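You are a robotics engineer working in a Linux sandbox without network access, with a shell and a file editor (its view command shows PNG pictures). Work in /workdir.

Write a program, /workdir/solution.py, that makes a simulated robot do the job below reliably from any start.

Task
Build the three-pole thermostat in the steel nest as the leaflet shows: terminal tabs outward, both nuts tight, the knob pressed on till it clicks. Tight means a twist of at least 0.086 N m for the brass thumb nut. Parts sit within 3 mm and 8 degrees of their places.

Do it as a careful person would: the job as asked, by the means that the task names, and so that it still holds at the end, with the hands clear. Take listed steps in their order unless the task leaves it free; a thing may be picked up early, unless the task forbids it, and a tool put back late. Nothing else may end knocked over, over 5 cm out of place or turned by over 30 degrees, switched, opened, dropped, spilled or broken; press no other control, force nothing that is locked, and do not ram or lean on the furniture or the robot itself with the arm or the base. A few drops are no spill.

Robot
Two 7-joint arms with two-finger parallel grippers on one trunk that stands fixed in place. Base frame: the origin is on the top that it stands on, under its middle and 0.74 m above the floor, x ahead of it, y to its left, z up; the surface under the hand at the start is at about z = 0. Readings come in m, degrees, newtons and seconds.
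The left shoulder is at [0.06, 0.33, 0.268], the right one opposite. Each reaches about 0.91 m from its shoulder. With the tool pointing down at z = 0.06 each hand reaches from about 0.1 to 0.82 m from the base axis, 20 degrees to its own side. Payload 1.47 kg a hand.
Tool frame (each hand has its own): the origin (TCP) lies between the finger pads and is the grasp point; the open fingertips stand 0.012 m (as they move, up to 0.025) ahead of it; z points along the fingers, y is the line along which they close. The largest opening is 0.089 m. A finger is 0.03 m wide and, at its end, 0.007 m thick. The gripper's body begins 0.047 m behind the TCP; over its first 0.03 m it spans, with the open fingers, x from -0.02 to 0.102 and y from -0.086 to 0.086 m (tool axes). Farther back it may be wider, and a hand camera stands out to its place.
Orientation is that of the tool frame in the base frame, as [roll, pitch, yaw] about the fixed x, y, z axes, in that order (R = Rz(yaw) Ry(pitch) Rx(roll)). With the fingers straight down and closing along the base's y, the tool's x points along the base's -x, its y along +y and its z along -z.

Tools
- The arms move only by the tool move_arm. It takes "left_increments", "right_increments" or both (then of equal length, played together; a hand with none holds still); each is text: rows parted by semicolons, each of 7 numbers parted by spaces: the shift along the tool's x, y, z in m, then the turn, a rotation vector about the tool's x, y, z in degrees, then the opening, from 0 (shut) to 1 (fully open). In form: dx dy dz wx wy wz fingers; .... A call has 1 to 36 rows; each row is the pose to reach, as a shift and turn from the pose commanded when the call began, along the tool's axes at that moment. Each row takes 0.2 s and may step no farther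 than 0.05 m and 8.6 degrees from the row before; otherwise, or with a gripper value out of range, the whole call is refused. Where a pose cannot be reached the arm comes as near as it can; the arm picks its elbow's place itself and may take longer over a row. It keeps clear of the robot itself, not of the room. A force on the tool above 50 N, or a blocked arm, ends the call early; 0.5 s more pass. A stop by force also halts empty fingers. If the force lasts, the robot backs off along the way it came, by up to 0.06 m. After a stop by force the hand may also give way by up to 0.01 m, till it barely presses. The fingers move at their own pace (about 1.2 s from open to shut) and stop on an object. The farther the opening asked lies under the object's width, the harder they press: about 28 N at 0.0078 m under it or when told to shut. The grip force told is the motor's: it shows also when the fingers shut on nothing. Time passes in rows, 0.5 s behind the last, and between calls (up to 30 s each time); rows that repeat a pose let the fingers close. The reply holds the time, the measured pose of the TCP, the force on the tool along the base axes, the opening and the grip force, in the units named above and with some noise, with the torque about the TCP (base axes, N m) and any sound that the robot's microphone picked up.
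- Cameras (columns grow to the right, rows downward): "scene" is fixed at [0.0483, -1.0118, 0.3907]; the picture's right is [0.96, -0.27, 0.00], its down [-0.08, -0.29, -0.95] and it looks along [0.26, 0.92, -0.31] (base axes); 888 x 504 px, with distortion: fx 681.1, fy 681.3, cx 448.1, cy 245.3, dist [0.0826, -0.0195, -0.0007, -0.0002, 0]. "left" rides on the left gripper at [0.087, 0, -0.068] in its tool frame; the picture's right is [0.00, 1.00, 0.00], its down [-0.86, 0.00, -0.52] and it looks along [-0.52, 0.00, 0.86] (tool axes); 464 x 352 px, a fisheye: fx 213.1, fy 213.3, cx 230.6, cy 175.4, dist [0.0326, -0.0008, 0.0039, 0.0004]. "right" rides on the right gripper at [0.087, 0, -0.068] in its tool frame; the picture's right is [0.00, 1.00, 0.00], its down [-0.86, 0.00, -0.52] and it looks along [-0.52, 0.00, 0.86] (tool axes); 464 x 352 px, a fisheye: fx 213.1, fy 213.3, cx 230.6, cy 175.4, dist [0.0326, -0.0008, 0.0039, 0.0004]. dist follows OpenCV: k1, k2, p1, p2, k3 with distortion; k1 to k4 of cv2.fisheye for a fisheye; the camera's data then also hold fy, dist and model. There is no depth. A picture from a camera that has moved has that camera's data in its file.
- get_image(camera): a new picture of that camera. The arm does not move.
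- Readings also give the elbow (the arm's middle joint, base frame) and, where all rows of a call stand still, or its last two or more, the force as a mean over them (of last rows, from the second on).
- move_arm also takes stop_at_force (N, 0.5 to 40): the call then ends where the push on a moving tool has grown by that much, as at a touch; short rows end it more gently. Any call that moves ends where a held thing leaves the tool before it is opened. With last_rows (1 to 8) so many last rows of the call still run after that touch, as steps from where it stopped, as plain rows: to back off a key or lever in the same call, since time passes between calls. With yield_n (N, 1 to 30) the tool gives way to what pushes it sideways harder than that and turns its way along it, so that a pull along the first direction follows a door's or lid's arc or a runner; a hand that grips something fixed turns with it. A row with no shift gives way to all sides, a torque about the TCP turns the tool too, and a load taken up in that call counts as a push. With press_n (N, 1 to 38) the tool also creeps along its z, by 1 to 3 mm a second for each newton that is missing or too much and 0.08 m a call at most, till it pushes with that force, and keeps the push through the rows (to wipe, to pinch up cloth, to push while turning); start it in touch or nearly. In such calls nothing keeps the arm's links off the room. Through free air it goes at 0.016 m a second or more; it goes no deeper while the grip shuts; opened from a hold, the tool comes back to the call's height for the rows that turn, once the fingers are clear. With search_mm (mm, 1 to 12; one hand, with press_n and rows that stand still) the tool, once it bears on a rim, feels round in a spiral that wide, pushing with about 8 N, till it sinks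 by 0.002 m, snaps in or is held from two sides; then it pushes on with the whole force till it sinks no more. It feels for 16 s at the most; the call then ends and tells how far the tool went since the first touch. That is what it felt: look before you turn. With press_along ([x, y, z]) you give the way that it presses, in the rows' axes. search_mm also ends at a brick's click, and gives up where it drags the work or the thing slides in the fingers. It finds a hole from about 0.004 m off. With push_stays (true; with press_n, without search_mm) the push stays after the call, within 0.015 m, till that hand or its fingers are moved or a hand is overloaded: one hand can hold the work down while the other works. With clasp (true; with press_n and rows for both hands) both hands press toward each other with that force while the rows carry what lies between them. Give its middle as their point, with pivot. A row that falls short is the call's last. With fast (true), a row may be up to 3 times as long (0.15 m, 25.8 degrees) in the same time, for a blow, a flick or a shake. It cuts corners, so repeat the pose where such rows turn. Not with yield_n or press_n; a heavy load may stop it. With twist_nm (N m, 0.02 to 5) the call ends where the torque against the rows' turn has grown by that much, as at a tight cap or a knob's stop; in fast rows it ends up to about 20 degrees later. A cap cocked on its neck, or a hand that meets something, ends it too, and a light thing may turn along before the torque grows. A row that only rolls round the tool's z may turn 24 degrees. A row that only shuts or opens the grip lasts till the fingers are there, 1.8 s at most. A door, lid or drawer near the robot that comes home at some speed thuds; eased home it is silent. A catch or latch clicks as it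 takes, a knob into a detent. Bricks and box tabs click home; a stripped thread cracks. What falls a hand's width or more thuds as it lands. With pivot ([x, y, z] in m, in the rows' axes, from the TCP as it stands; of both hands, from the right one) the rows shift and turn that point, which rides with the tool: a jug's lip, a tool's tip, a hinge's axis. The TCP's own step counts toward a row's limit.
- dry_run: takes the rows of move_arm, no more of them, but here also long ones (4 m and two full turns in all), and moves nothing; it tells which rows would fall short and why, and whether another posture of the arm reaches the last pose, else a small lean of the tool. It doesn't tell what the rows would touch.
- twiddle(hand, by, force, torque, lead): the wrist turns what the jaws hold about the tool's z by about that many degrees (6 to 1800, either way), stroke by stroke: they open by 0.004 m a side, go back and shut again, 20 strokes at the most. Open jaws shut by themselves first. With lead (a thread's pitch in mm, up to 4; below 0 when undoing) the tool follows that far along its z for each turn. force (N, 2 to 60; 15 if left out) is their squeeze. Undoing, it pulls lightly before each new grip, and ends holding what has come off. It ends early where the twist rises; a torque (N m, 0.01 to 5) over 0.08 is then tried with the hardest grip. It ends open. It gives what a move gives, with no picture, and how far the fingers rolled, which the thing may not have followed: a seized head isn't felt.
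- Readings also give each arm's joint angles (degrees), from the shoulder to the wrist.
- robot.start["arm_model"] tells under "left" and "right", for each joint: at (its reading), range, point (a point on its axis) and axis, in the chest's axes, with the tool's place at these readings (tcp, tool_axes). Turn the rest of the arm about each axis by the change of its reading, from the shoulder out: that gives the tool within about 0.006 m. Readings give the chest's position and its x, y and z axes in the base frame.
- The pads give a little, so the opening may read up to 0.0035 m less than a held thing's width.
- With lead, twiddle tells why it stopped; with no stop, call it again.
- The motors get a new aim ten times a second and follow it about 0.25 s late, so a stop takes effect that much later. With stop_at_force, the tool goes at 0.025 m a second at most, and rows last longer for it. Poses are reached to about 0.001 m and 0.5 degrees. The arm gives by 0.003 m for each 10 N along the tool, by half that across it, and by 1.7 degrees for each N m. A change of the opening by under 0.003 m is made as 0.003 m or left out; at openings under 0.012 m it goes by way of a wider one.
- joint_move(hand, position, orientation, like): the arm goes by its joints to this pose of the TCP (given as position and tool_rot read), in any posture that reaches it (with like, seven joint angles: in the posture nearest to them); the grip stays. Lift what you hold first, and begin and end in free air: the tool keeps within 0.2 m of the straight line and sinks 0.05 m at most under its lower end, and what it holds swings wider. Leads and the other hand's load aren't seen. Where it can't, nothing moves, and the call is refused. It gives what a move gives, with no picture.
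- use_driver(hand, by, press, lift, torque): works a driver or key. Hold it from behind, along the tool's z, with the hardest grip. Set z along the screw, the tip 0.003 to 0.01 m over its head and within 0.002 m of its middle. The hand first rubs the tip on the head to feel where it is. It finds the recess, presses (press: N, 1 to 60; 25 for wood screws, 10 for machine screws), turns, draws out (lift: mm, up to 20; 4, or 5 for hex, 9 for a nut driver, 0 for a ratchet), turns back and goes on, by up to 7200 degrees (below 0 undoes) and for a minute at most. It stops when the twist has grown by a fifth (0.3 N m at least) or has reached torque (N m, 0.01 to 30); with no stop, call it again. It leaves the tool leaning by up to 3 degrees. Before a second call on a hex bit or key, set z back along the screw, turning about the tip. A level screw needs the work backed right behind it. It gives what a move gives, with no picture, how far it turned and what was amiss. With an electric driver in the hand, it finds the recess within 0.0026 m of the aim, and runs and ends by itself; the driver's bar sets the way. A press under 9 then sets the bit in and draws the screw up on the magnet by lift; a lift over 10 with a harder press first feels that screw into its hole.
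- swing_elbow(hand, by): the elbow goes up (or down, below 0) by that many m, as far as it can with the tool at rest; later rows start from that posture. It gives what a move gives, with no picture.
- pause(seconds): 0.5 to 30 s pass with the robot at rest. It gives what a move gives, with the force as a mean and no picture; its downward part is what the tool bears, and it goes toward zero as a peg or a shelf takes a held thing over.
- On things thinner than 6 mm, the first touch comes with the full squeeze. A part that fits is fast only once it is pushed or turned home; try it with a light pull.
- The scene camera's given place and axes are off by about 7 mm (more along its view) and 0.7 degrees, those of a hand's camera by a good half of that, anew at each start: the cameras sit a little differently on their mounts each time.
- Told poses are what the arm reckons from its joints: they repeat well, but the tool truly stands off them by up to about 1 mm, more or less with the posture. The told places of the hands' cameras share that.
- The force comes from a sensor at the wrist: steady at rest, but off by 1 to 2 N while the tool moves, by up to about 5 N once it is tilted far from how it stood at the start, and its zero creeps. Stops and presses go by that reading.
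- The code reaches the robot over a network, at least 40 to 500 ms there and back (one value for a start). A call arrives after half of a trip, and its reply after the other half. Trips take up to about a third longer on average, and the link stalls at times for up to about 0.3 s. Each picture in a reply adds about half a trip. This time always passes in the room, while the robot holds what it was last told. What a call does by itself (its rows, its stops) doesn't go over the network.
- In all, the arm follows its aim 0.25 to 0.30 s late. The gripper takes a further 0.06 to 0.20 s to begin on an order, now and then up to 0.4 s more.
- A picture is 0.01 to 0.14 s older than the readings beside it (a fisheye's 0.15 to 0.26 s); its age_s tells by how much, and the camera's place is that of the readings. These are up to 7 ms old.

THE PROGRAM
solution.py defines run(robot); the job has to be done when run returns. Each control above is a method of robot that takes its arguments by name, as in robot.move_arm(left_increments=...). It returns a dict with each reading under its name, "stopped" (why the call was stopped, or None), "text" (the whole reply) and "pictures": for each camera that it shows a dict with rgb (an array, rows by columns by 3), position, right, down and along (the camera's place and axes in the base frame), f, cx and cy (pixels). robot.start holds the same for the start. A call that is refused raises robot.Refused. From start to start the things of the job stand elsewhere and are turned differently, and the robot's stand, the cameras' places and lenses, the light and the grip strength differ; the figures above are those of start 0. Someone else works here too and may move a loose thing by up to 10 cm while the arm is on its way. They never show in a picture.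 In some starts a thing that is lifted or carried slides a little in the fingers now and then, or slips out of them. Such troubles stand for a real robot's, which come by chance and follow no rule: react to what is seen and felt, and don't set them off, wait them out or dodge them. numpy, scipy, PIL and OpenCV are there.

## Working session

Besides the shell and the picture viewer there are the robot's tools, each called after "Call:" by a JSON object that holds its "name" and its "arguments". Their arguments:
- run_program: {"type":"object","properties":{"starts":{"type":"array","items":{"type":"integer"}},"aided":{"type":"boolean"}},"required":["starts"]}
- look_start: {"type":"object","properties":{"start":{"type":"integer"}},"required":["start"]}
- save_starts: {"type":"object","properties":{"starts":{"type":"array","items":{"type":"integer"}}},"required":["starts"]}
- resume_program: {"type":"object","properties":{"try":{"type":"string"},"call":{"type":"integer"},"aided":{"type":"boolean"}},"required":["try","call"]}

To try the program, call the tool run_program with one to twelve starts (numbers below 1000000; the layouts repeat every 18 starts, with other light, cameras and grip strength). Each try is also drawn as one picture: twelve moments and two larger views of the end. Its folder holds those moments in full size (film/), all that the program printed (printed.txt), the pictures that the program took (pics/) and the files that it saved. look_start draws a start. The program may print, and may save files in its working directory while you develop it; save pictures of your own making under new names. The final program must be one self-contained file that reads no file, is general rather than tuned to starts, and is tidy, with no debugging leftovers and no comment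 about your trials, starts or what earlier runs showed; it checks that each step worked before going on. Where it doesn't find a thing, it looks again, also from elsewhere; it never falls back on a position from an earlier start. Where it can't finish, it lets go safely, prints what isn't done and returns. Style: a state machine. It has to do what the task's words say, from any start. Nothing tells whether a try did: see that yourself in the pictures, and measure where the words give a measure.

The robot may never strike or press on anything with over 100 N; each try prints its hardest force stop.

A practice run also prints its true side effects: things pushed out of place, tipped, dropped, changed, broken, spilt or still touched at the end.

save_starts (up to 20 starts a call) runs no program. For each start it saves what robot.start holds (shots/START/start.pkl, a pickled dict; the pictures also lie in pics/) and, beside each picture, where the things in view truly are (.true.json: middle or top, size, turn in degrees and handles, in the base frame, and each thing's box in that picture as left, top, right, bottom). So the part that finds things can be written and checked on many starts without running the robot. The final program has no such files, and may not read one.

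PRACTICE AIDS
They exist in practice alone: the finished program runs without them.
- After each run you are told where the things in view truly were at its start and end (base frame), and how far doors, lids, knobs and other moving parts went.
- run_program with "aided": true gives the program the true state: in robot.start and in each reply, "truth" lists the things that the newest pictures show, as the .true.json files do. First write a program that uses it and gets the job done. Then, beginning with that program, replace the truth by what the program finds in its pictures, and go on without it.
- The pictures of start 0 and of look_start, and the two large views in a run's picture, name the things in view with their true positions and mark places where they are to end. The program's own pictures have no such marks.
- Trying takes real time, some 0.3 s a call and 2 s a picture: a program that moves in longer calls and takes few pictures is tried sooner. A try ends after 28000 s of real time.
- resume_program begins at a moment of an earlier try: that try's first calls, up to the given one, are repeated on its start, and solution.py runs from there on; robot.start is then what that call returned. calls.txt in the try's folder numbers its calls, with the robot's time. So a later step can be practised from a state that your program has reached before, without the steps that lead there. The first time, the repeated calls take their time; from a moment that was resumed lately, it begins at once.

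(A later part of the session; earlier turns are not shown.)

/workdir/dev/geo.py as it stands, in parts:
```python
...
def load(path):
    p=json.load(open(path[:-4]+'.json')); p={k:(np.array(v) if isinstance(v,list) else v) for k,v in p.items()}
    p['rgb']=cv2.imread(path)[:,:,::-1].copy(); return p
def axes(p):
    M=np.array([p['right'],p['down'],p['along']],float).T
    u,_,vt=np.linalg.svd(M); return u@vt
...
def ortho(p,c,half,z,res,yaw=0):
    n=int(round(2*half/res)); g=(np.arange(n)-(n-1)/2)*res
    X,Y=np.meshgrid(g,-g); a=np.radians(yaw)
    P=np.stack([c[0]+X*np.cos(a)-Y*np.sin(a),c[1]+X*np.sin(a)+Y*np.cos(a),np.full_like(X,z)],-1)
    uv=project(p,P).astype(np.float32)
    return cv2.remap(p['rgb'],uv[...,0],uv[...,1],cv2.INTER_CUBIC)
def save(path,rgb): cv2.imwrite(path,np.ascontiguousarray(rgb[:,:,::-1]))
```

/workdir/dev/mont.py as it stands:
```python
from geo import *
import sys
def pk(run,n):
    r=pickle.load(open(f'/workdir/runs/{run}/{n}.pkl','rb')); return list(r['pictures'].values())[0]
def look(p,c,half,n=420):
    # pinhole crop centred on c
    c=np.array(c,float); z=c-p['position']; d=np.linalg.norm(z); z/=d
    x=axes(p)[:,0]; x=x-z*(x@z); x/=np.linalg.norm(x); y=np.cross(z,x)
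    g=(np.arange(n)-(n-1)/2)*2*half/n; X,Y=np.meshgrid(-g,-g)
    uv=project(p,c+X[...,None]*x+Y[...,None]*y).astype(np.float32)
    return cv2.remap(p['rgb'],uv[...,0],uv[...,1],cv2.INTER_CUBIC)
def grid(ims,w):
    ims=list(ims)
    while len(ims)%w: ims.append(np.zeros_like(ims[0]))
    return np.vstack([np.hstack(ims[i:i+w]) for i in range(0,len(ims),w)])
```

View /tmp/a.png

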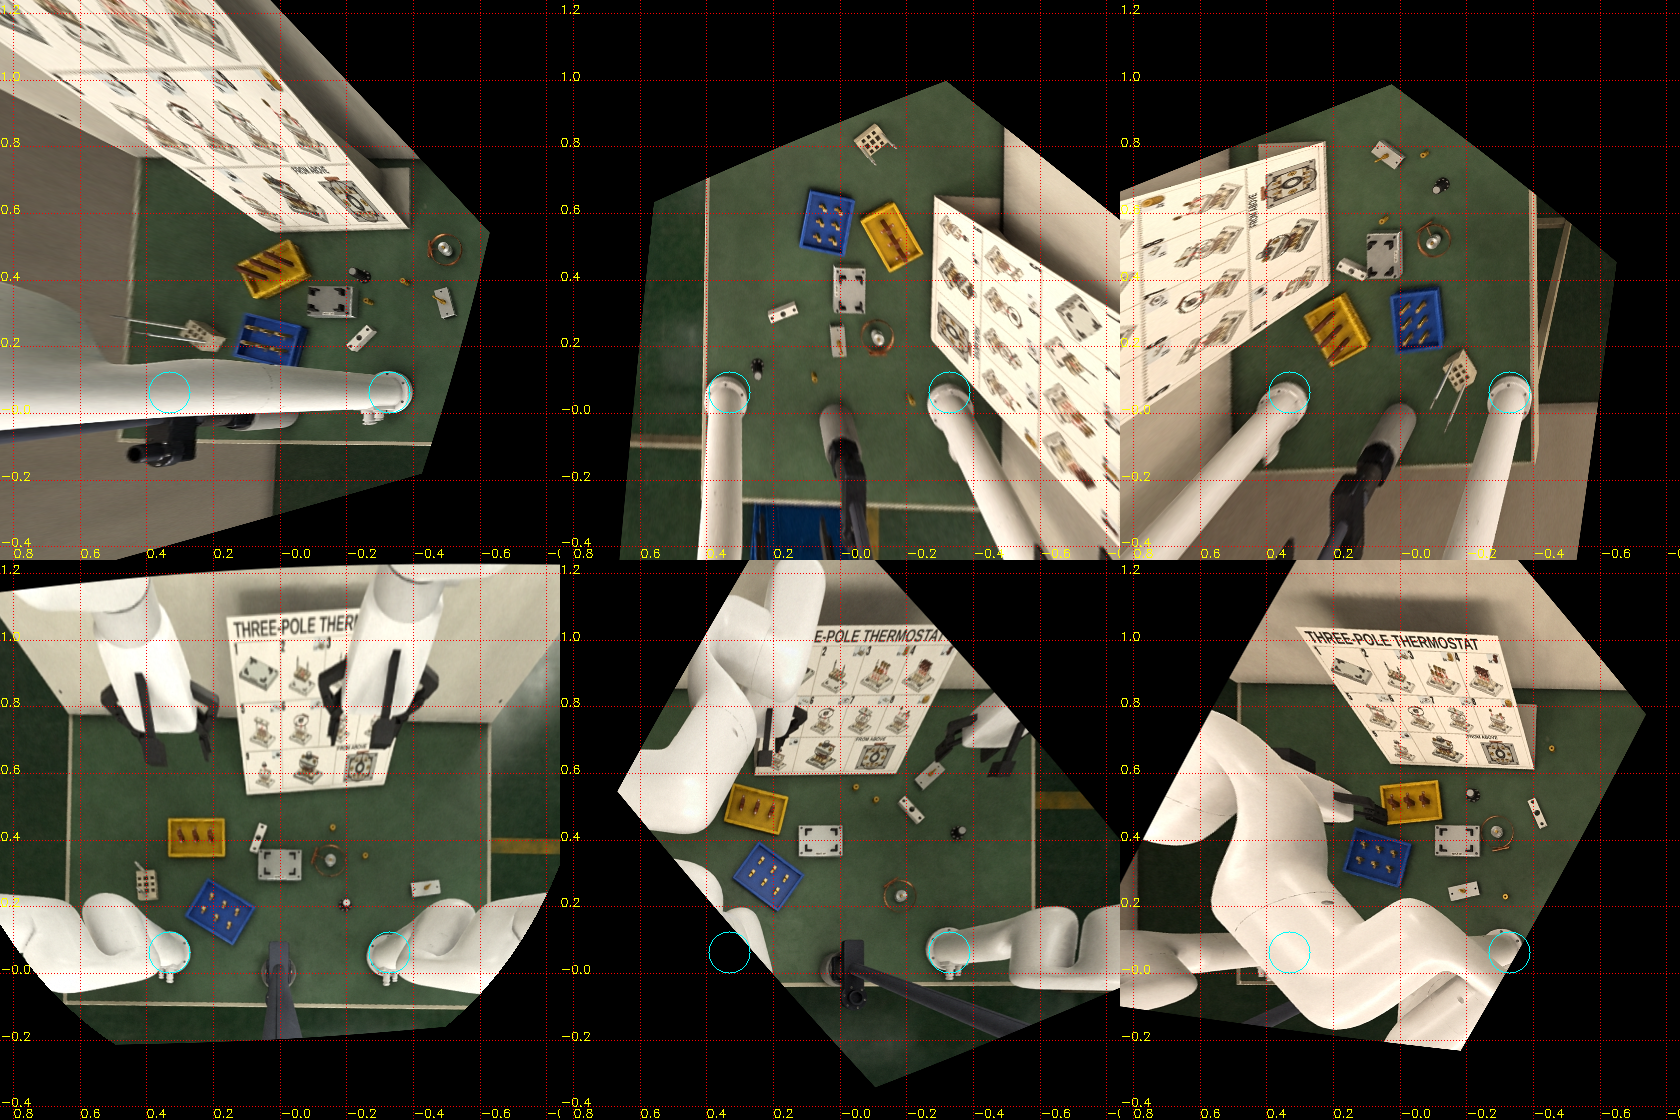

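```bash
cd /workdir/dev; cat > kin.py <<'EOF'
import numpy as np
from scipy.spatial.transform import Rotation

X, Y, Z = np.eye(3)


def unit(v):
    return v / (np.linalg.norm(v, axis=-1, keepdims=True) + 1e-12)


def dot(a, b):
    return np.sum(a * b, axis=-1)


def wrap(degrees, period=360.0):
    return (degrees + period / 2) % period - period / 2


def rot(axis, degrees):
    """Rotation matrices about one axis, for one angle or an array of them."""
    k = np.cross(np.eye(3), axis)
    a = np.radians(degrees)[..., None, None]
    return np.eye(3) + np.sin(a) * k + (1 - np.cos(a)) * (k @ k)


def angle_about(axis, start, end):
    return np.degrees(np.arctan2(dot(np.cross(start, end), axis), dot(start, end)))


def frame(position=(0, 0, 0), yaw=0.0, rotation=None):
    T = np.eye(4)
    T[:3, :3] = rot(Z, yaw) if rotation is None else rotation
    T[:3, 3] = position
    return T


def inv(T):
    return frame(-T[:3, :3].T @ T[:3, 3], rotation=T[:3, :3].T)


def apply(T, points):
    return np.asarray(points, float) @ T[:3, :3].T + T[:3, 3]


def from_twist(v):
    return frame(v[:3], rotation=Rotation.from_rotvec(v[3:], degrees=True).as_matrix())


def to_twist(T):
    return np.r_[T[:3, 3], Rotation.from_matrix(T[:3, :3]).as_rotvec(degrees=True)]


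def yaw_of(T):
    return np.degrees(np.arctan2(T[1, 0] - T[0, 1], T[0, 0] + T[1, 1]))


def tilt_of(T):
    return np.degrees(np.arccos(np.clip(T[2, 2], -1, 1)))


def raised(T, height):
    return frame((0, 0, height)) @ T


def pointing_down(position, yaw, lean=0.0):
    """Tool pose with the camera on the side 'yaw'; a lean swings the fingertips to that side."""
    return frame(position, rotation=rot(Z, yaw) @ rot(X, 180.0) @ rot(Y, lean))


class Chain:
    """Forward and inverse kinematics of one arm."""

    def __init__(self, model, chest):
        self.limits = np.array(model["range"], float)
        self.axes = np.array(model["axis"], float)
        self.points = np.array(model["point"], float) * 1000 + chest
        self.tool = frame(np.array(model["tcp"]) * 1000 + chest, rotation=np.array(model["tool_axes"]).T)
        links = self.links(-np.array(model["at"], float))
        self.axes = np.round([T[:3, :3] @ a for T, a in zip(links, self.axes)])
        self.points = np.array([apply(T, p) for T, p in zip(links, self.points)])
        self.tool = links[6] @ self.tool
        self.tool[:3, :3] = np.round(self.tool[:3, :3])
        self.shoulder = self.points[0]

    def links(self, q):
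        """The motion of each link for joint angles q (one set or many)."""
        q = np.asarray(q, float)
        T, result = np.eye(4), []
        for j in range(7):
            step = np.zeros(q.shape[:-1] + (4, 4))
            step[..., :3, :3] = rot(self.axes[j], q[..., j])
            step[..., :3, 3] = self.points[j] - step[..., :3, :3] @ self.points[j]
            step[..., 3, 3] = 1
            T = T @ step
            result.append(T)
        return result

    def forward(self, q):
        return self.links(q)[6] @ self.tool

    def postures(self, T, rolls):
        """All joint sets that reach T with the last joint at one of the given angles."""
        a, S, E, W, F = self.axes, self.shoulder, self.points[3], self.points[4], self.points[6]
        G = T @ inv(self.tool)
        back = rot(a[6], -rolls)
        R6 = G[:3, :3] @ back
        reach = apply(G, F + back @ (W - F)) - S
        u, v = S - E, W - E
        cos_bend = (u @ u + v @ v - dot(reach, reach)) / (2 * np.linalg.norm(u) * np.linalg.norm(v))
        bend = np.degrees(np.arccos(np.clip(cos_bend, -1, 1)))
        folded = angle_about(a[3], u, v)
        q4 = np.sign(angle_about(a[3], u, rot(a[3], 90.0) @ v)) * bend - folded
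        q4 = wrap(q4 - 90) + 90
        R4 = rot(a[3], q4)
        e1 = unit(R4 @ v - u)
        e3 = np.cross(e1, a[3])
        forearm, pitch_axis, g1 = R4 @ a[4], R6 @ a[5], unit(reach)
        across = pitch_axis - dot(pitch_axis, g1)[:, None] * g1
        cos_swivel = -dot(forearm, e1) * dot(g1, pitch_axis) / (dot(forearm, e3) * np.linalg.norm(across, axis=1) + 1e-9)
        valid = (abs(cos_bend) < 1) & (abs(cos_swivel) < 1)
        sin_swivel = np.sqrt(np.clip(1 - cos_swivel ** 2, 0, 1))
        found = []
        for side in (1, -1):
            g3 = cos_swivel[:, None] * unit(across) + side * sin_swivel[:, None] * np.cross(g1, unit(across))
            Rs = np.stack([g1, np.cross(g3, g1), g3], -1) @ np.stack([e1, np.cross(e3, e1), e3], -2)
            M = np.swapaxes(Rs @ R4, 1, 2) @ R6
            q5 = angle_about(a[4], a[5], M @ a[5])
            q6 = -angle_about(a[5], a[4], a[4] @ M)
            for flip in (1, -1):
                q1 = np.degrees(np.arctan2(flip * Rs[:, 1, 2], flip * Rs[:, 0, 2])) * a[0, 2]
                q2 = flip * np.degrees(np.arccos(np.clip(Rs[:, 2, 2], -1, 1))) * a[1, 1]
                q3 = np.degrees(np.arctan2(flip * Rs[:, 2, 1], -flip * Rs[:, 2, 0])) * a[2, 2]
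                found.append(np.stack([q1, q2, q3, q4, q5, q6, rolls], -1)[valid])
        q = np.concatenate(found)
        return q[np.all((q > self.limits[:, 0] + 3) & (q < self.limits[:, 1] - 3), axis=1)]
EOF
python3 -c "
from kin import *
import pickle,time
np.set_printoptions(precision=2,suppress=True,linewidth=160)
for i in (0,3):
  s=pickle.load(open(f'../shots/{i}/start.pkl','rb'))
  for h in ('left','right'):
    c=Chain(s['arm_model'][h],np.array(s['chest position'])*1000)
    print(c.axes.tolist(),c.points.round(1).tolist(),c.tool.round(1).tolist())
    print(c.forward(s[h+'_joint angles'])[:3,3],s[h+'_position'])
    T=pointing_down((330,-165,50),0)
    t=time.time();q=c.postures(T,np.arange(-170,171,2.));print(len(q),time.time()-t)
    print(np.abs(c.forward(q)-T).max(0).max(0))
    k=np.argsort(abs(q[:,2])+abs(q[:,4]))[:2]; print(q[k])
"
```

```text
[[0.0, 0.0, -1.0], [-0.0, 1.0, 0.0], [-0.0, 0.0, -1.0], [-0.0, 1.0, -0.0], [-0.0, 0.0, -1.0], [-0.0, 1.0, 0.0], [-0.0, 0.0, -1.0]] [[60.0, 330.0, 268.2], [60.0, 330.0, 268.2], [60.0, 330.0, 561.2], [112.5, 330.0, 561.2], [35.0, 330.0, 903.7], [35.0, 330.0, 903.7], [-41.0, 330.0, 1000.7]] [[-1.0, 0.0, 0.0, -41.0], [-0.0, -1.0, -0.0, 330.0], [0.0, -0.0, 1.0, 1150.5], [0.0, 0.0, 0.0, 1.0]]
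[462.57  -2.94 268.76] [0.4629, -0.0026, 0.2687]
134 0.0015091896057128906
[0.   0.   0.   0.04]
[[ 60.28  31.05   1.23 105.51  -0.92  43.45  62.  ]
 [ 63.91  31.08  -2.79 105.5    2.1   43.47  60.  ]]
[[0.0, 0.0, 1.0], [0.0, 1.0, 0.0], [0.0, 0.0, 1.0], [0.0, 1.0, -0.0], [-0.0, 0.0, 1.0], [0.0, 1.0, 0.0], [-0.0, -0.0, 1.0]] [[60.0, -330.0, 268.2], [60.0, -330.0, 268.2], [60.0, -330.0, 561.2], [112.5, -330.0, 561.2], [35.0, -330.0, 903.8], [35.0, -330.0, 903.8], [-41.1, -330.0, 1000.8]] [[-1.0, -0.0, -0.0, -41.1], [0.0, -1.0, -0.0, -330.1], [-0.0, -0.0, 1.0, 1150.6], [0.0, 0.0, 0.0, 1.0]]
[ 413.77 -425.75  312.21] [0.4141, -0.4261, 0.3122]
216 0.00095367431640625
[0.   0.   0.   0.04]
[[ 34.05  -7.41  -2.76 160.09  -0.77  27.32  32.  ]
 [ 24.7   -7.46   7.15 160.08   2.02  27.33  30.  ]]
[[0.0, 0.0, -1.0], [-0.0, 1.0, -0.0], [0.0, 0.0, -1.0], [0.0, 1.0, 0.0], [-0.0, 0.0, -1.0], [0.0, 1.0, 0.0], [-0.0, -0.0, -1.0]] [[60.0, 330.1, 267.9], [60.0, 330.1, 267.9], [60.0, 330.1, 560.9], [112.5, 330.1, 561.0], [35.0, 330.1, 903.4], [35.0, 330.1, 903.4], [-41.0, 330.1, 1000.5]] [[-1.0, -0.0, 0.0, -41.0], [0.0, -1.0, 0.0, 330.0], [0.0, 0.0, 1.0, 1150.2], [0.0, 0.0, 0.0, 1.0]]
[412.58 208.74 308.56] [0.413, 0.2089, 0.3086]
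134 0.0010101795196533203
[0.   0.   0.   0.08]
[[ 60.28  31.03   1.23 105.49  -0.92  43.49  62.  ]
 [ 63.92  31.06  -2.8  105.49   2.1   43.51  60.  ]]
[[0.0, 0.0, 1.0], [-0.0, 1.0, 0.0], [0.0, 0.0, 1.0], [-0.0, 1.0, -0.0], [-0.0, 0.0, 1.0], [-0.0, 1.0, -0.0], [-0.0, 0.0, 1.0]] [[60.0, -329.9, 267.9], [60.0, -329.9, 267.9], [60.0, -329.9, 560.9], [112.6, -329.9, 560.9], [35.2, -329.9, 903.4], [35.2, -329.9, 903.4], [-40.9, -329.9, 1000.3]] [[-1.0, 0.0, -0.0, -40.9], [-0.0, -1.0, 0.0, -329.9], [-0.0, 0.0, 1.0, 1150.2], [0.0, 0.0, 0.0, 1.0]]
[ 412.99 -209.69  320.44] [0.4125, -0.2097, 0.3204]
216 0.0009706020355224609
[0.   0.   0.   0.08]
[[ 34.1   -7.47  -2.85 160.09  -0.81  27.37  32.  ]
 [ 24.81  -7.51   7.01 160.08   1.98  27.38  30.  ]]
```

```bash
cd /workdir/dev; cat > base2.py <<'EOF'
import pickle, cv2
np.set_printoptions(precision=2,suppress=True,linewidth=170)
def tip(w): return -30.04+np.sqrt(55**2-(w/2-9)**2)
class A:
    def __init__(s,robot,h):
        s.r=robot; s.h=h; s.last=robot.start; s.w=88.9
        m=robot.start.get('arm_model')
        s.c=Chain(m[h],np.array([0,0,268.]))
        s.cmd=s.pose()
    def pose(s):
        return frame(np.array(s.last[s.h+'_position'])*1000,rotation=Rotation.from_euler('xyz',s.last[s.h+'_tool_rot'],degrees=True).as_matrix())
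    def q(s): return np.array(s.last[s.h+'_joint angles'])
    def rep(s,tag,T):
        h=s.h;l=s.last
        print(tag,h[0],T[:3,3].round(1),round(yaw_of(T@frame(rotation=rot(X,180.)))),'err',to_twist(inv(T)@s.pose()),l['stopped'],'F',l[h+'_wrist_force'],'w',l[h+'_gripper_width'],l[h+'_finger_force'],'q',l[h+'_joint angles'],'t',l['time'])
    def best(s,T):
        q=s.c.postures(T,np.arange(-171,172,1.))
        if not len(q): return None
        cost=abs(q[:,2])+abs(q[:,4])+3*np.maximum(abs(q[:,6])-150,0)+np.maximum(abs(q[:,0])-100,0)*2
        return q[np.argmin(cost)]
    def jm(s,T,like=None):
        like=s.best(T) if like is None else like
        try:
            s.last=s.r.joint_move(hand=s.h,position=list(T[:3,3]/1000),orientation=list(Rotation.from_matrix(T[:3,:3]).as_euler('xyz',degrees=True)),like=[float(x) for x in like])
        except s.r.Refused as e:
            print('REFUSED',T[:3,3],like,e); return False
        s.cmd=T; s.rep('jm',T); print('   like',like); return True
    def rows(s,T,w=None,step=45,hold=1):
        if w is not None: s.w=w
        v=to_twist(inv(s.cmd)@T)
        n=int(max(1,np.ceil(np.linalg.norm(v[:3])/step),np.ceil(np.linalg.norm(v[3:])/8)))
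        return ';'.join(' '.join('%.5f'%x for x in [*(v[:3]*k/1000),*(v[3:]*k),min(1,s.w/88.9)]) for k in [(i+1)/n for i in range(n)]+[1]*hold)
    def go(s,T,w=None,step=45,hold=1,**kw):
        s.last=s.r.move_arm(**{s.h+'_increments':s.rows(T,w,step,hold)},**kw)
        s.rep('go',T)
        s.cmd=T if not s.last['stopped'] and np.linalg.norm(s.pose()[:3,3]-T[:3,3])<3 else s.pose()
        return s.last
    def pic(s,name,cam=None):
        r=s.r.get_image(camera=cam or s.h); r['state']={k:v for k,v in s.last.items() if k not in('pictures',)}
        pickle.dump(r,open(name+'.pkl','wb')); return r
EOF
cd ..; cat dev/kin.py dev/base2.py > solution.py; cat >> solution.py <<'EOF'
def run(robot):
    L,R=A(robot,'left'),A(robot,'right')
    def park(a):
        a.jm(pointing_down((330,a.c.shoulder[1]*1.1,260),0))
    N=np.array([331.,-151,0])
    def calib(a):
        k=0
        for yaw,z,b in ((0,90,40),(70,90,40),(-70,90,40),(-140,90,40),(90,50,60),(20,45,70),(-90,50,60),(-45,60,20),(-45,150,40)):
            if a.h=='left': yaw=yaw-60
            T=pointing_down(N+Z*z-rot(Z,yaw)@X*(87-b),yaw)
            if a.jm(T):
                a.go(T,hold=2); a.pic('%snest%d'%(a.h[0],k))
            k+=1
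        T=pointing_down(N+Z*45+X*10,0)
        a.jm(T)
        for w in (88.9,60,40,24,10,0):
            a.go(T,w,hold=6); a.pic('%sfing%d'%(a.h[0],w))
        a.go(raised(T,80),88.9,hold=4)
    park(L); print(L.last['text']); park(R)
    print(robot.dry_run(right_increments=R.rows(pointing_down((120,-200,40),-90)))['text'])
    d=robot.dry_run(right_increments=R.rows(pointing_down((840,-200,40),0))); print(d)
    calib(R); park(R); calib(L); park(L)
    things=robot.start['truth']
    def show(a,b,name,idx,dyaw,zt,w,off=(0,0)):
        t=[t for t in things if t['name'].endswith(name)][idx]
        c=np.array(t['centre'])*1000; c[:2]+=rot(Z,t['yaw'])[:2,:2]@off; c[2]=zt+tip(w)
        yaw=wrap(t['yaw']+dyaw,180)
        G=pointing_down(c,yaw)
        a.jm(raised(G,110)); a.go(raised(G,35),min(w+16,88.9),hold=4); a.pic(name+'_pre')
        a.go(G); a.go(G,0,hold=5); a.go(raised(G,40)); a.pic(name+'_held'); a.go(raised(G,110))
        S=np.array([330.,0,200])
        sg=1 if a.h=='right' else -1
        for k,(yy,ln) in enumerate(((0,0),(sg*90,0),(sg*90,50))):
            T=pointing_down(S,yy,ln); a.jm(T)
            if k!=1:
                C=apply(T,(0,0,tip(w)))
                # other camera looks horizontally from the side
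                Rb=pointing_down((0,0,0),sg*90,-45)[:3,:3]
                cam=C+np.array([0,sg*135,-25 if k==0 else -45])
                b.jm(frame(cam-Rb@np.array([87,0,-68]),rotation=Rb))
            b.go(b.cmd); b.pic('%s_show%d'%(name,k))
        park(b)
        a.jm(raised(G,110)); a.go(raised(G,0.5)); a.go(raised(G,0.5),min(w+16,88.9),hold=4); a.go(raised(G,110),88.9); park(a)
    show(R,L,'knob',0,0,8,28)
    show(R,L,'capsule',0,90,4,30,(0,0))
EOF
cat dev/geo.py >/dev/null; cd dev; python3 -c "
from mont import *
p=pk('004_start0','caps0')
save('/tmp/a.png',ortho(p,(0.492,-0.486),0.06,0.01,0.0002))"
```

```text
(no output)
```

View /tmp/a.png

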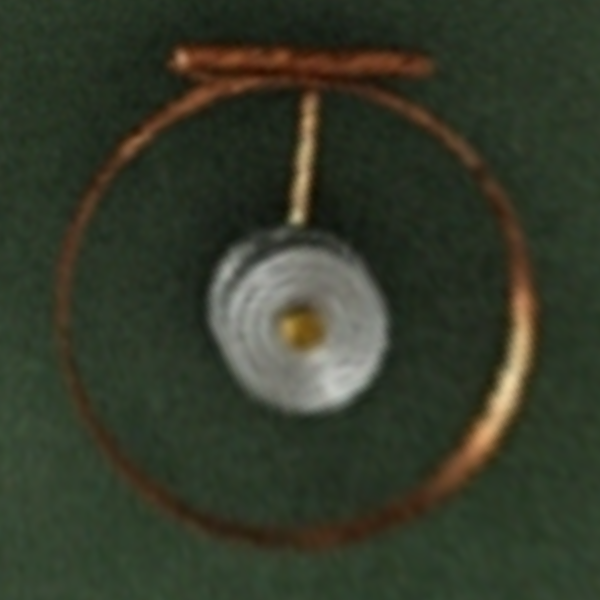

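```bash
cd /workdir; sed -i "s/    show(R,L,'capsule',0,90,4,30,(0,0))/    show(R,L,'capsule',0,90,6,32,(0,-3))\n    show(R,L,'nut',1,0,2.5,16)\n    show(R,L,'bracket',0,0,1.5,40)\n    show(L,R,'terminal',4,90,14,9,(0,5))\n    show(L,R,'bridge',1,0,28,14)\n    show(L,R,'body',0,0,5,54)/" solution.py; tail -8 solution.py
```

```text
        a.jm(raised(G,110)); a.go(raised(G,0.5)); a.go(raised(G,0.5),min(w+16,88.9),hold=4); a.go(raised(G,110),88.9); park(a)
    show(R,L,'knob',0,0,8,28)
    show(R,L,'capsule',0,90,6,32,(0,-3))
    show(R,L,'nut',1,0,2.5,16)
    show(R,L,'bracket',0,0,1.5,40)
    show(L,R,'terminal',4,90,14,9,(0,5))
    show(L,R,'bridge',1,0,28,14)
    show(L,R,'body',0,0,5,54)
```

Call:
{"name": "run_program", "arguments": {"starts": [0], "aided": true}}

```text
start 0: the program ran to its end; ended at 502 s after 263 calls; force stops 0; side effects: none; picture: runs/005_start0/film.png
truly, at the start (base frame, m): ceramic switch body middle [0.222, 0.233, 0.036], turned -124.0 degrees; brass terminal middle [0.195, 0.076, 0.013], turned -107.0 degrees; brass terminal middle [0.185, 0.032, 0.013], turned -102.0 degrees; brass terminal middle [0.176, -0.011, 0.013], turned -97.0 degrees; brass terminal middle [0.24, 0.065, 0.013], turned -107.0 degrees; brass terminal middle [0.23, 0.022, 0.013], turned -102.0 degrees; brass terminal middle [0.221, -0.021, 0.013], turned -97.0 degrees; contact bridge middle [0.404, 0.064, 0.02], turned -59.0 degrees; contact bridge middle [0.425, 0.025, 0.02], turned -63.0 degrees; contact bridge middle [0.445, -0.013, 0.02], turned -67.0 degrees; pusher yoke middle [0.222, -0.238, 0.005], turned 136.0 degrees; sensor capsule middle [0.492, -0.486, 0.008], turned -2.0 degrees; spindle bracket middle [0.331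, -0.487, 0.016], turned -163.0 degrees; brass thumb nut middle [0.334, -0.254, 0.005], turned 84.0 degrees; brass thumb nut middle [0.395, -0.363, 0.005], turned 162.0 degrees; dial knob middle [0.413, -0.23, 0.01], turned 33.0 degrees
truly, at the end (base frame, m): ceramic switch body middle [0.222, 0.233, 0.036], turned -124.0 degrees; brass terminal middle [0.195, 0.076, 0.013], turned -107.0 degrees; brass terminal middle [0.185, 0.032, 0.013], turned -102.0 degrees; brass terminal middle [0.176, -0.011, 0.013], turned -97.0 degrees; brass terminal middle [0.24, 0.065, 0.013], turned -107.0 degrees; brass terminal middle [0.231, 0.022, 0.013], turned -102.0 degrees; brass terminal middle [0.221, -0.021, 0.013], turned -97.0 degrees; contact bridge middle [0.404, 0.064, 0.02], turned -59.0 degrees; contact bridge middle [0.425, 0.025, 0.02], turned -63.0 degrees; contact bridge middle [0.445, -0.013, 0.02], turned -67.0 degrees; pusher yoke middle [0.222, -0.238, 0.005], turned 136.0 degrees; sensor capsule middle [0.492, -0.486, 0.008], turned -2.0 degrees; spindle bracket middle [0.331, -0.488, 0.016], turned -163.0 degrees; brass thumb nut middle [0.334, -0.254, 0.005], turned 84.0 degrees; brass thumb nut middle [0.395, -0.363, 0.005], turned 162.0 degrees; dial knob middle [0.414, -0.23, 0.01], turned 33.0 degrees
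 -2.9, 128.7, -0.2, 57.6, 51.0] t 467.7
   like [ 53.56  -6.36  -2.77 128.78  -0.36  57.58  51.  ]
REFUSED [330.  -25.4 166.5] [100.58 -41.73 -69.69 161.8    0.02  10.25 118.  ] it found no way there; nothing moved
go r [ 330. -363.  260.] 0 err [ 0.1  0.5  0.6 -0.1 -0.   0.3] None F [-0.2, -0.4, -0.4] w 0.0883 0.1 q [-6.7, -41.5, -0.2, 146.8, -0.3, 74.6, -6.5] t 469.6
jm l [330.   0. 200.] -90 err [ 0.3  0.3 -0.2 -0.  -0.1 -0.1] None F [-0.4, 0.5, -1.3] w 0.054 27.4 q [56.2, -6.3, -5.3, 128.6, -0.7, 57.7, -38.6] t 473.2
   like [ 53.5   -6.36  -2.71 128.78  -0.36  57.58 -39.  ]
go r [ 330. -363.  260.] 0 err [ 0.2  0.5  0.6 -0.1 -0.   0.3] None F [-0.2, -0.2, -0.4] w 0.0883 0.1 q [-6.7, -41.5, -0.2, 146.8, -0.3, 74.6, -6.5] t 474.7
jm l [330.   0. 200.] -90 err [-0.2   0.6   0.69  0.11 -0.2  -0.26] None F [-0.9, 0.5, -0.8] w 0.054 27.5 q [103.7, -44.5, -68.1, 160.0, 1.8, 8.7, -60.2] t 478.0
   like [103.73 -44.83 -68.43 159.9    0.92   8.77 -60.  ]
jm r [330.  -42.2 154.3] -90 err [-0.61  0.4   0.38 -0.07 -0.   -0.07] None F [-0.3, -0.1, -0.2] w 0.0883 0.1 q [97.7, -41.7, -69.5, 163.6, 5.5, 10.3, 110.6] t 481.5
   like [ 97.98 -42.64 -71.05 163.64   0.73  10.36 114.  ]
go r [330.  -42.2 154.3] -90 err [-0.54 -0.1   0.03  0.03 -0.1  -0.07] None F [-0.3, -0.2, -0.2] w 0.0883 0.1 q [97.6, -41.7, -69.5, 163.6, 5.5, 10.3, 110.6] t 482.9
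jm r [ 330. -363.  260.] 0 err [ 0.3  0.1 -0.4 -0.  -0.1 -0.2] None F [-0.4, -0.1, -0.3] w 0.0883 0.1 q [-6.6, -41.4, -0.3, 146.7, -0.3, 74.8, -7.0] t 487.2
   like [ -7.04 -41.51   0.07 146.78   0.05  74.73  -7.  ]
jm l [222.  233.  136.9] 56 err [ 0.06  0.08  0.03  0.2  -0.1   0.  ] None F [-0.3, 0.2, -1.6] w 0.054 28.1 q [30.2, -60.6, 0.7, 175.5, 0.8, 65.4, 86.3] t 491.2
   like [ 31.01 -61.    -0.12 175.62  -0.12  65.38  87.  ]
go l [222.  233.   27.4] 56 err [ 0.31  0.28  0.33  0.   -0.1  -0.  ] None F [-0.5, 0.2, -1.2] w 0.054 28.2 q [74.3, -57.9, -73.8, 179.3, -73.3, 58.0, 129.4] t 494.0
go l [222.  233.   27.4] 56 err [ 0.39  0.22  0.33  0.   -0.1  -0.  ] None F [-0.4, -0.1, 0.7] w 0.0696 0.1 q [74.3, -57.8, -73.8, 179.2, -73.3, 58.0, 129.4] t 496.4
go l [222.  233.  136.9] 56 err [-0.28 -0.05 -0.07 -0.1  -0.    0.  ] None F [-0.4, 0.0, 0.6] w 0.0888 0.1 q [74.4, -77.9, -44.1, 172.2, -43.3, 83.4, 124.9] t 498.2
jm l [330. 363. 260.] 0 err [ 0.6  0.  -0.2  0.  -0.1  0.2] None F [-0.3, 0.1, -0.5] w 0.0888 0.2 q [-6.6, -41.2, -0.3, 146.5, -0.2, 74.8, -7.0] t 502.0
   like [ -7.03 -41.49   0.05 146.76   0.04  74.72  -7.  ]
```

```bash
cd /workdir; grep -v "   like" runs/005_start0/printed.txt | cut -c1-330 | sed -n '19,34p'; grep -n REFUSED runs/005_start0/printed.txt | cut -c1-200; grep -v "   like" runs/005_start0/printed.txt | cut -c1-150 | sed -n '44,54p'; grep -E " 2[0-9]\.[0-9] q| [34][0-9]\.[0-9] q" runs/005_start0/printed.txt | grep "^go" | sed 's/ q .*//' | awk 'NR%3==1' | cut -c1-140 | head -30
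```

```text
chest position: [-0.0, 0.0, 0.2682]
chest axes: [[1.0, 0.0, 0.0], [0.0, 1.0, 0.0], [0.0, 0.0, 1.0]]
jm r [ 330. -363.  260.] 0 err [ 0.2  0.1 -0.2  0.   0.1 -0.1] None F [0.3, 0.2, 0.0] w 0.0888 0.1 q [-6.8, -41.5, -0.1, 146.8, -0.1, 74.7, -6.9] t 7.8
right hand would fall short: row 8, 9, 10, 11, 12, 13 (row 8: the arm would meet the robot's body; short by 0.023 m and 6.0 degrees; no clear posture reaches the last pose from here; it does with the tool turned by [-15.0, 0.0, 0.0] degrees about the base axes)
{'stopped': None, 'text': 'right hand would fall short: row 12, 13, 14 (row 12: the arm is stretched; short by 0.029 m and 0.0 degrees; no clear posture reaches the last pose from here)', 'right hand would fall short': 'row 12, 13, 14 (row 12: the arm is stretched; short by 0.029 m and 0.0 degrees; no clear posture reaches the l
jm r [ 284. -151.   90.] 0 err [-0.3 -0.7  0.3 -0.3  0.2  0. ] None F [0.4, -0.1, 0.2] w 0.0888 0.1 q [38.1, -21.8, 1.0, 164.0, 0.1, 37.9, 38.9] t 11.0
go r [ 284. -151.   90.] 0 err [-0.2 -0.4  0.1 -0.1  0.1  0. ] None F [0.5, -0.1, 0.3] w 0.0888 0.0 q [38.1, -21.9, 0.9, 164.0, 0.2, 37.9, 38.7] t 12.6
jm r [ 314.9 -195.2   90. ] 70 err [ 0.02 -0.14  0.4  -0.    0.1   0.1 ] None F [0.0, 0.1, 0.0] w 0.0888 0.0 q [27.6, -21.5, 0.2, 163.8, 0.3, 37.7, -42.3] t 16.1
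go r [ 314.9 -195.2   90. ] 70 err [ 0.08 -0.27  0.4  -0.    0.1   0.2 ] None F [0.0, 0.1, 0.1] w 0.0888 0.1 q [27.7, -21.5, 0.3, 163.8, 0.3, 37.7, -42.2] t 17.8
jm r [ 314.9 -106.8   90. ] -70 err [-0.61  0.12 -0.2  -0.3   0.1  -0.1 ] None F [-0.2, 0.1, 0.0] w 0.0888 0.0 q [37.9, -10.7, 3.5, 154.0, 1.1, 37.0, 110.4] t 22.7
go r [ 314.9 -106.8   90. ] -70 err [-0.43  0.19 -0.2  -0.3   0.1  -0.1 ] None F [-0.2, 0.1, 0.0] w 0.0888 0.0 q [37.9, -10.7, 3.5, 154.0, 1.1, 37.0, 110.3] t 24.4
jm r [ 367.  -120.8   90. ] -140 err [-0.33 -0.69  0.4  -0.1   0.    0.  ] None F [0.3, 0.1, -0.1] w 0.0888 0.0 q [7.0, -5.2, 27.5, 147.8, 4.1, 36.9, 171.1] t 27.5
go r [ 367.  -120.8   90. ] -140 err [-0.1  -0.49  0.4   0.   -0.   -0.2 ] None F [0.2, 0.0, 0.0] w 0.0888 0.0 q [7.1, -5.3, 27.5, 147.9, 4.1, 36.9, 171.0] t 29.1
jm r [ 331. -178.   50.] 90 err [ 0.1 -0.2  0.   0.1  0.1 -0. ] None F [0.3, 0.1, 0.0] w 0.0888 0.0 q [25.0, -8.6, 4.5, 161.2, 1.8, 27.3, -62.0] t 35.5
go r [ 331. -178.   50.] 90 err [ 0.1 -0.1  0.   0.1  0.1  0.1] None F [0.3, 0.0, 0.0] w 0.0888 0.2 q [25.0, -8.6, 4.6, 161.2, 1.8, 27.4, -62.0] t 37.2
jm r [ 315.  -156.8   45. ] 20 err [-0.3  -0.12  0.2  -0.3  -0.    0.2 ] None F [0.1, 0.0, 0.0] w 0.0888 0.0 q [31.0, -7.8, 3.5, 161.7, 0.4, 26.1, 14.4] t 40.6
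111:REFUSED [330.   25.4 163.7] [101.13 -41.44 -70.21 161.89   0.94   9.71 117.  ] it found no way there; nothing moved
139:REFUSED [330.    25.4  163.92] [101.08 -41.44 -70.13 161.88   0.98   9.76 117.  ] it found no way there; nothing moved
167:REFUSED [330.    25.4  163.48] [101.19 -41.44 -70.28 161.9    0.91   9.67 117.  ] it found no way there; nothing moved
195:REFUSED [330.    25.4  164.59] [101.06 -41.72 -70.35 161.86  -0.31   9.88 118.  ] it found no way there; nothing moved
223:REFUSED [330.   -25.4  163.66] [101.13 -41.44 -70.2  161.91   0.95   9.7  117.  ] it found no way there; nothing moved
251:REFUSED [330.   -25.4  163.51] [101.16 -41.44 -70.25 161.91   0.92   9.67 117.  ] it found no way there; nothing moved
279:REFUSED [330.  -25.4 166.5] [100.58 -41.73 -69.69 161.8    0.02  10.25 118.  ] it found no way there; nothing moved
go r [ 341. -151.   45.] 0 err [-0.3 -0.1 -0.3  0.  -0.1  0.1] None F [0.1, 0.0, 0.1] w 0.06 0.1 q [41.2, -3.5, -9.0, 156.9, -1.2, 26.7, 33.5] t 65.5
go r [ 341. -151.   45.] 0 err [-0.2 -0.1 -0.2  0.  -0.1  0.1] None F [0.1, 0.0, 0.1] w 0.04 0.1 q [41.2, -3.5, -9.0, 156.9, -1.2, 26.6, 33.5] t 69.0
go r [ 341. -151.   45.] 0 err [-0.2 -0.1 -0.2  0.  -0.1  0.1] None F [0.1, -0.1, 0.1] w 0.024 0.1 q [41.2, -3.5, -9.0, 156.9, -1.2, 26.6, 33.5] t 72.
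go r [ 341. -151.   45.] 0 err [-0.2 -0.1 -0.2  0.  -0.1  0.1] None F [0.2, -0.1, 0.1] w 0.01 0.1 q [41.3, -3.5, -9.0, 156.9, -1.2, 26.6, 33.5] t 76.0
go r [ 341. -151.   45.] 0 err [-0.2 -0.1 -0.1  0.  -0.   0.1] None F [0.1, 0.0, 0.1] w 0.0 22.1 q [41.3, -3.5, -9.0, 156.9, -1.1, 26.6, 33.5] t 79.6
go r [ 341. -151.  125.] 0 err [-0.7  0.1  0.2  0.  -0.   0.1] None F [-0.1, 0.0, 0.0] w 0.0888 0.1 q [40.0, -17.6, -7.6, 153.3, -3.3, 44.2, 35.2] t 8
jm r [ 330. -363.  260.] 0 err [ 0.  -0.  -0.1  0.2  0.1  0.2] None F [0.3, 0.2, 0.1] w 0.0888 0.0 q [-6.7, -41.6, -0.4, 146.8, 0.0, 74.7, -6.8] t 84.
jm l [ 307.5 -110.3   90. ] -60 err [ 0.21  0.24  0.    0.1  -0.2  -0.1 ] None F [-0.4, 0.3, 0.1] w 0.0888 0.0 q [60.1, 17.5, 0.6, 118.9, -0.4, 43.8, 
go l [ 307.5 -110.3   90. ] -60 err [-0.12 -0.19  0.   -0.   -0.2  -0.2 ] None F [-0.6, 0.4, 0.0] w 0.0888 0.0 q [60.1, 17.4, 0.6, 119.0, -0.3, 43.8, 
jm l [ 284.7 -159.2   90. ] 10 err [-0.2 -0.1  0.3  0.1  0.1  0.1] None F [-0.3, 0.3, -0.3] w 0.0888 0.0 q [66.3, 22.8, -1.0, 111.0, 0.4, 46.3, 75.0] 
go l [ 284.7 -159.2   90. ] 10 err [-0.18 -0.2   0.3   0.1   0.1   0.2 ] None F [-0.2, 0.3, -0.2] w 0.0888 0.1 q [66.3, 22.8, -1.0, 111.0, 0.4, 46.3, 
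go r [ 341. -151.   45.] 0 err [-0.2 -0.1 -0.1  0.  -0.   0.1] None F [0.1, 0.0, 0.1] w 0.0 22.1
go r [ 413.  -230.    72.7] 33 err [ 0.14  0.33  0.03  0.   -0.    0.  ] None F [-0.1, 0.0, -0.3] w 0.0281 28.1
go r [ 491.9 -489.    30.5] 88 err [ 0.39 -0.31 -0.09  0.   -0.1   0.1 ] None F [0.1, -0.2, 0.4] w 0.0324 27.8
go r [ 491.9 -489.    31. ] 88 err [-0.32 -0.38  0.51  0.1  -0.   -0.2 ] None F [-0.5, -0.5, 0.2] w 0.0324 27.9
go r [ 395.  -363.   137.5] -18 err [-0.03 -0.1  -0.35  0.    0.2   0.  ] None F [-0.4, -0.3, -0.2] w 0.0161 28.2
go r [ 331.  -487.    65.3] 17 err [ 0.22 -0.04 -0.35 -0.1  -0.1  -0.  ] None F [-0.5, -0.5, -1.2] w 0.04 27.9
go l [234.9  21.   38.8] -12 err [-0.52 -0.54 -0.52 -0.    0.2  -0.  ] None F [-0.6, 0.2, 0.1] w 0.01 27.6
go l [234.9  21.   39.3] -12 err [-0.49 -0.45 -0.42  0.    0.2  -0.  ] None F [-0.3, -0.4, 0.2] w 0.01 27.8
go l [425.   25.  162.9] -63 err [ 0.36  0.18 -0.28  0.1  -0.1  -0.1 ] None F [-0.1, 0.1, 0.0] w 0.0139 27.9
go l [222.  233.   66.9] 56 err [ 0.03 -0.14 -0.17 -0.1   0.2   0.2 ] None F [-0.2, 0.4, -1.4] w 0.054 27.7
```

```bash
cd /workdir/dev; python3 -c "
from mont import *
R='005_start0'
ims=[]
def cam(n):
    return pickle.load(open(f'/workdir/runs/{R}/{n}.pkl','rb'))
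for nm,h in (('knob',.03),('capsule',.06),('nut',.022),('bracket',.05),('terminal',.025),('bridge',.035),('body',.06)):
    row=[]
    for k in range(3):
        p=pk(R,f'{nm}_show{k}')
        row.append(p['rgb'])
    row.append(pk(R,f'{nm}_held')['rgb'])
    ims+=row
save('/tmp/a.png',grid(ims[:16],4)); save('/tmp/b.png',grid(ims[16:],4))
"
```

```text
(no output)
```

View /tmp/a.png

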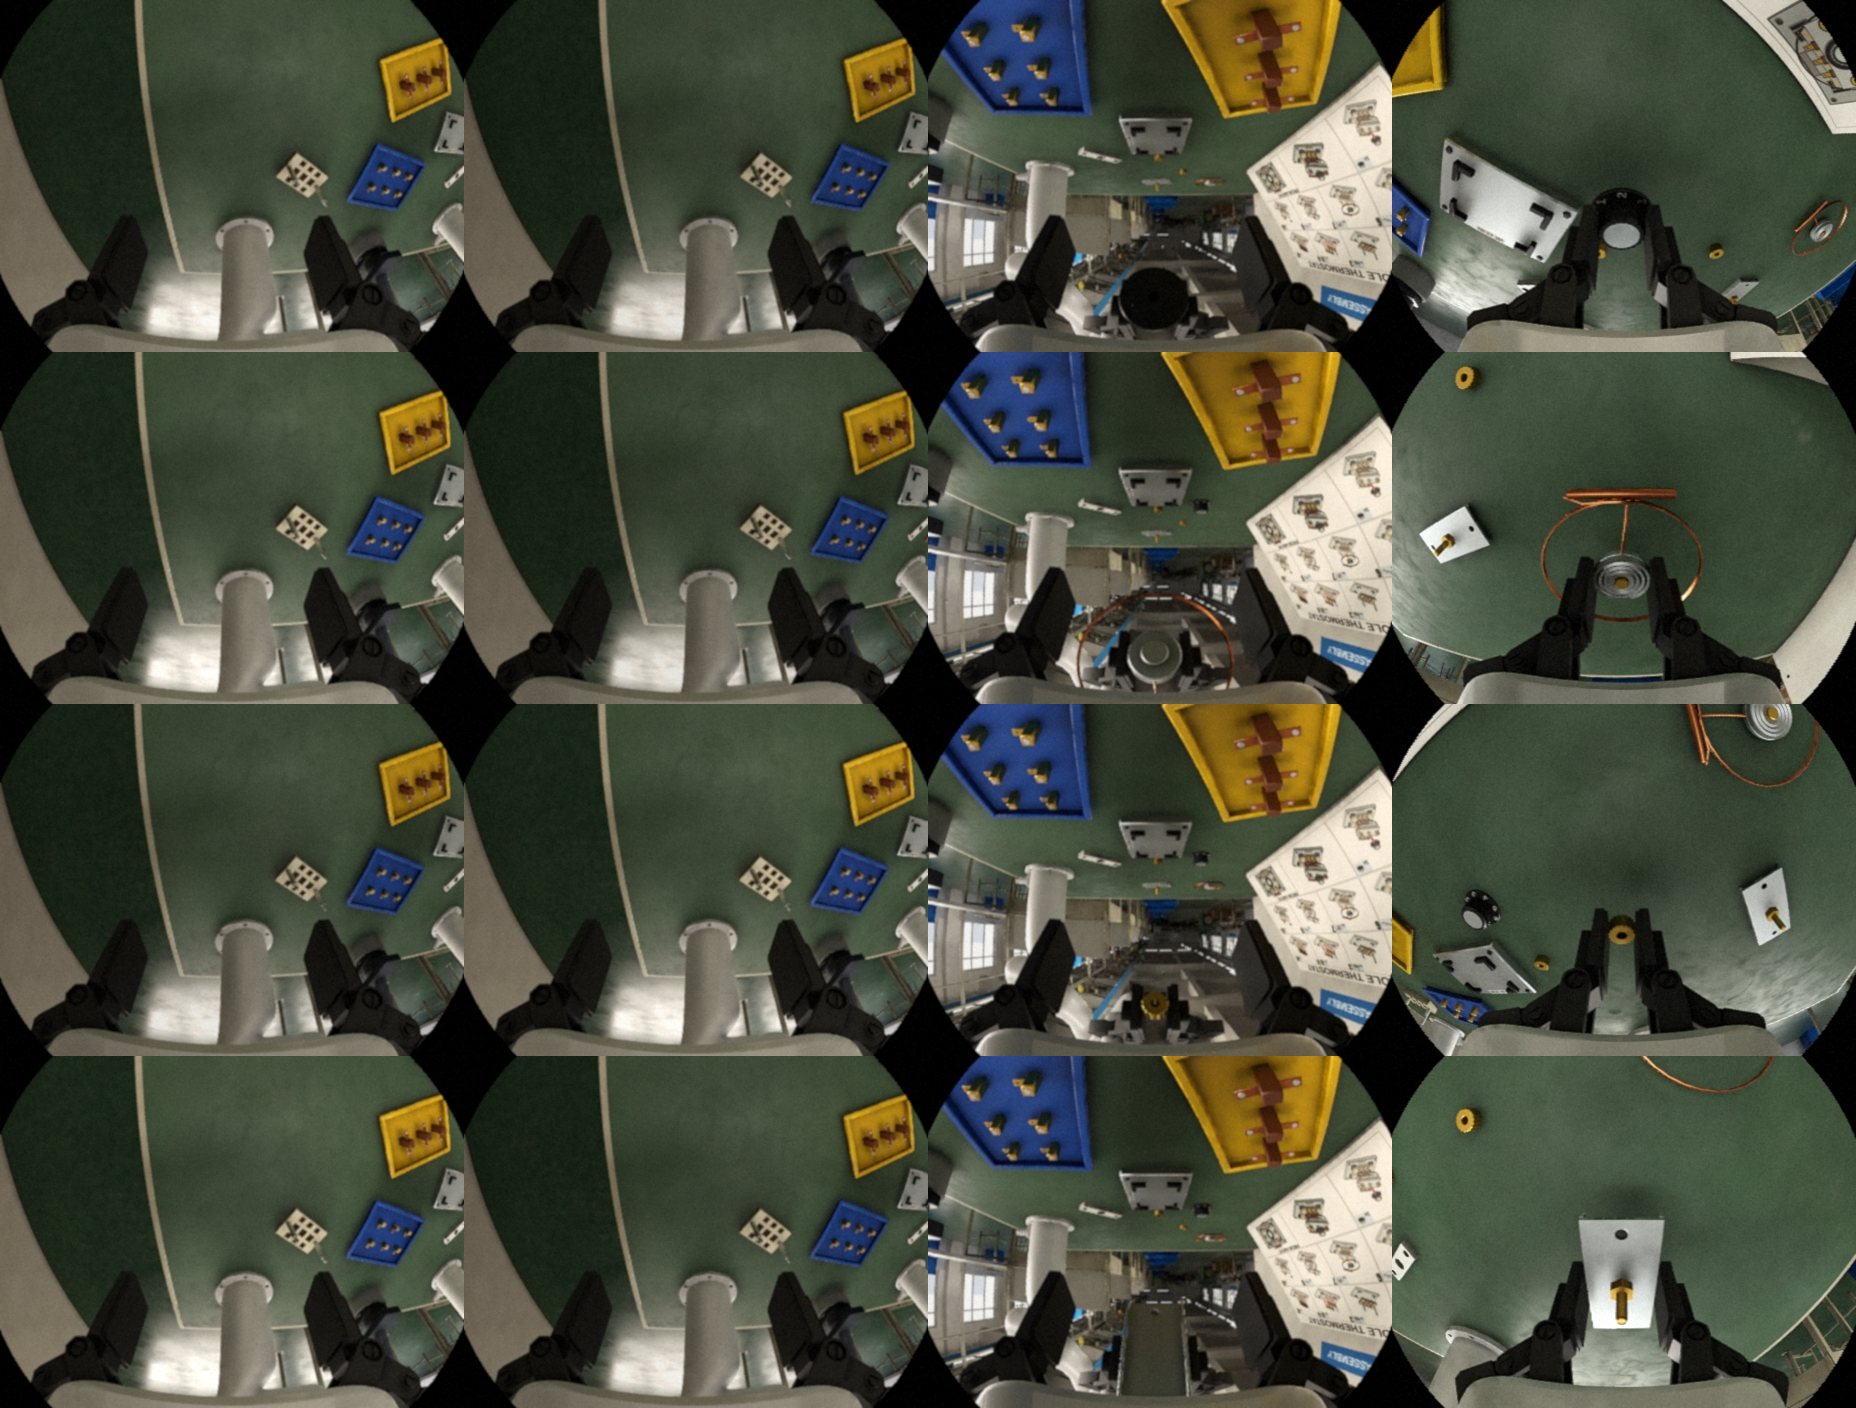

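```bash
cd /workdir/dev; python3 -c "
from mont import *
R='005_start0'
ims=[]
def crop(im,x,y,h,n=400,g=1):
    o=cv2.warpAffine(im,np.array([[2*h/n,0,x-h],[0,2*h/n,y-h]]),(n,n),flags=cv2.INTER_CUBIC|cv2.WARP_INVERSE_MAP)
    return (255*(o/255.)**g).astype(np.uint8)
for nm in ('knob','capsule','nut','terminal'):
    ims.append(crop(pk(R,f'{nm}_show2')['rgb'],229,298,50,g=0.55))
for nm in ('nut','terminal','bridge','body'):
    ims.append(crop(pk(R,f'{nm}_held')['rgb'],230,225,50 if nm!='body' else 110,g=0.7))
for nm in ('bridge','body'):
    ims.append(crop(pk(R,f'{nm}_show2')['rgb'],229,280,70,g=0.55))
ims.append(crop(pk(R,f'rfing10')['rgb'],230,250,80,g=0.55))
ims.append(crop(pk(R,f'rfing88')['rgb'],120,260,80,g=0.55))
save('/tmp/a.png',grid(ims,4))
"
```

```text
(no output)
```

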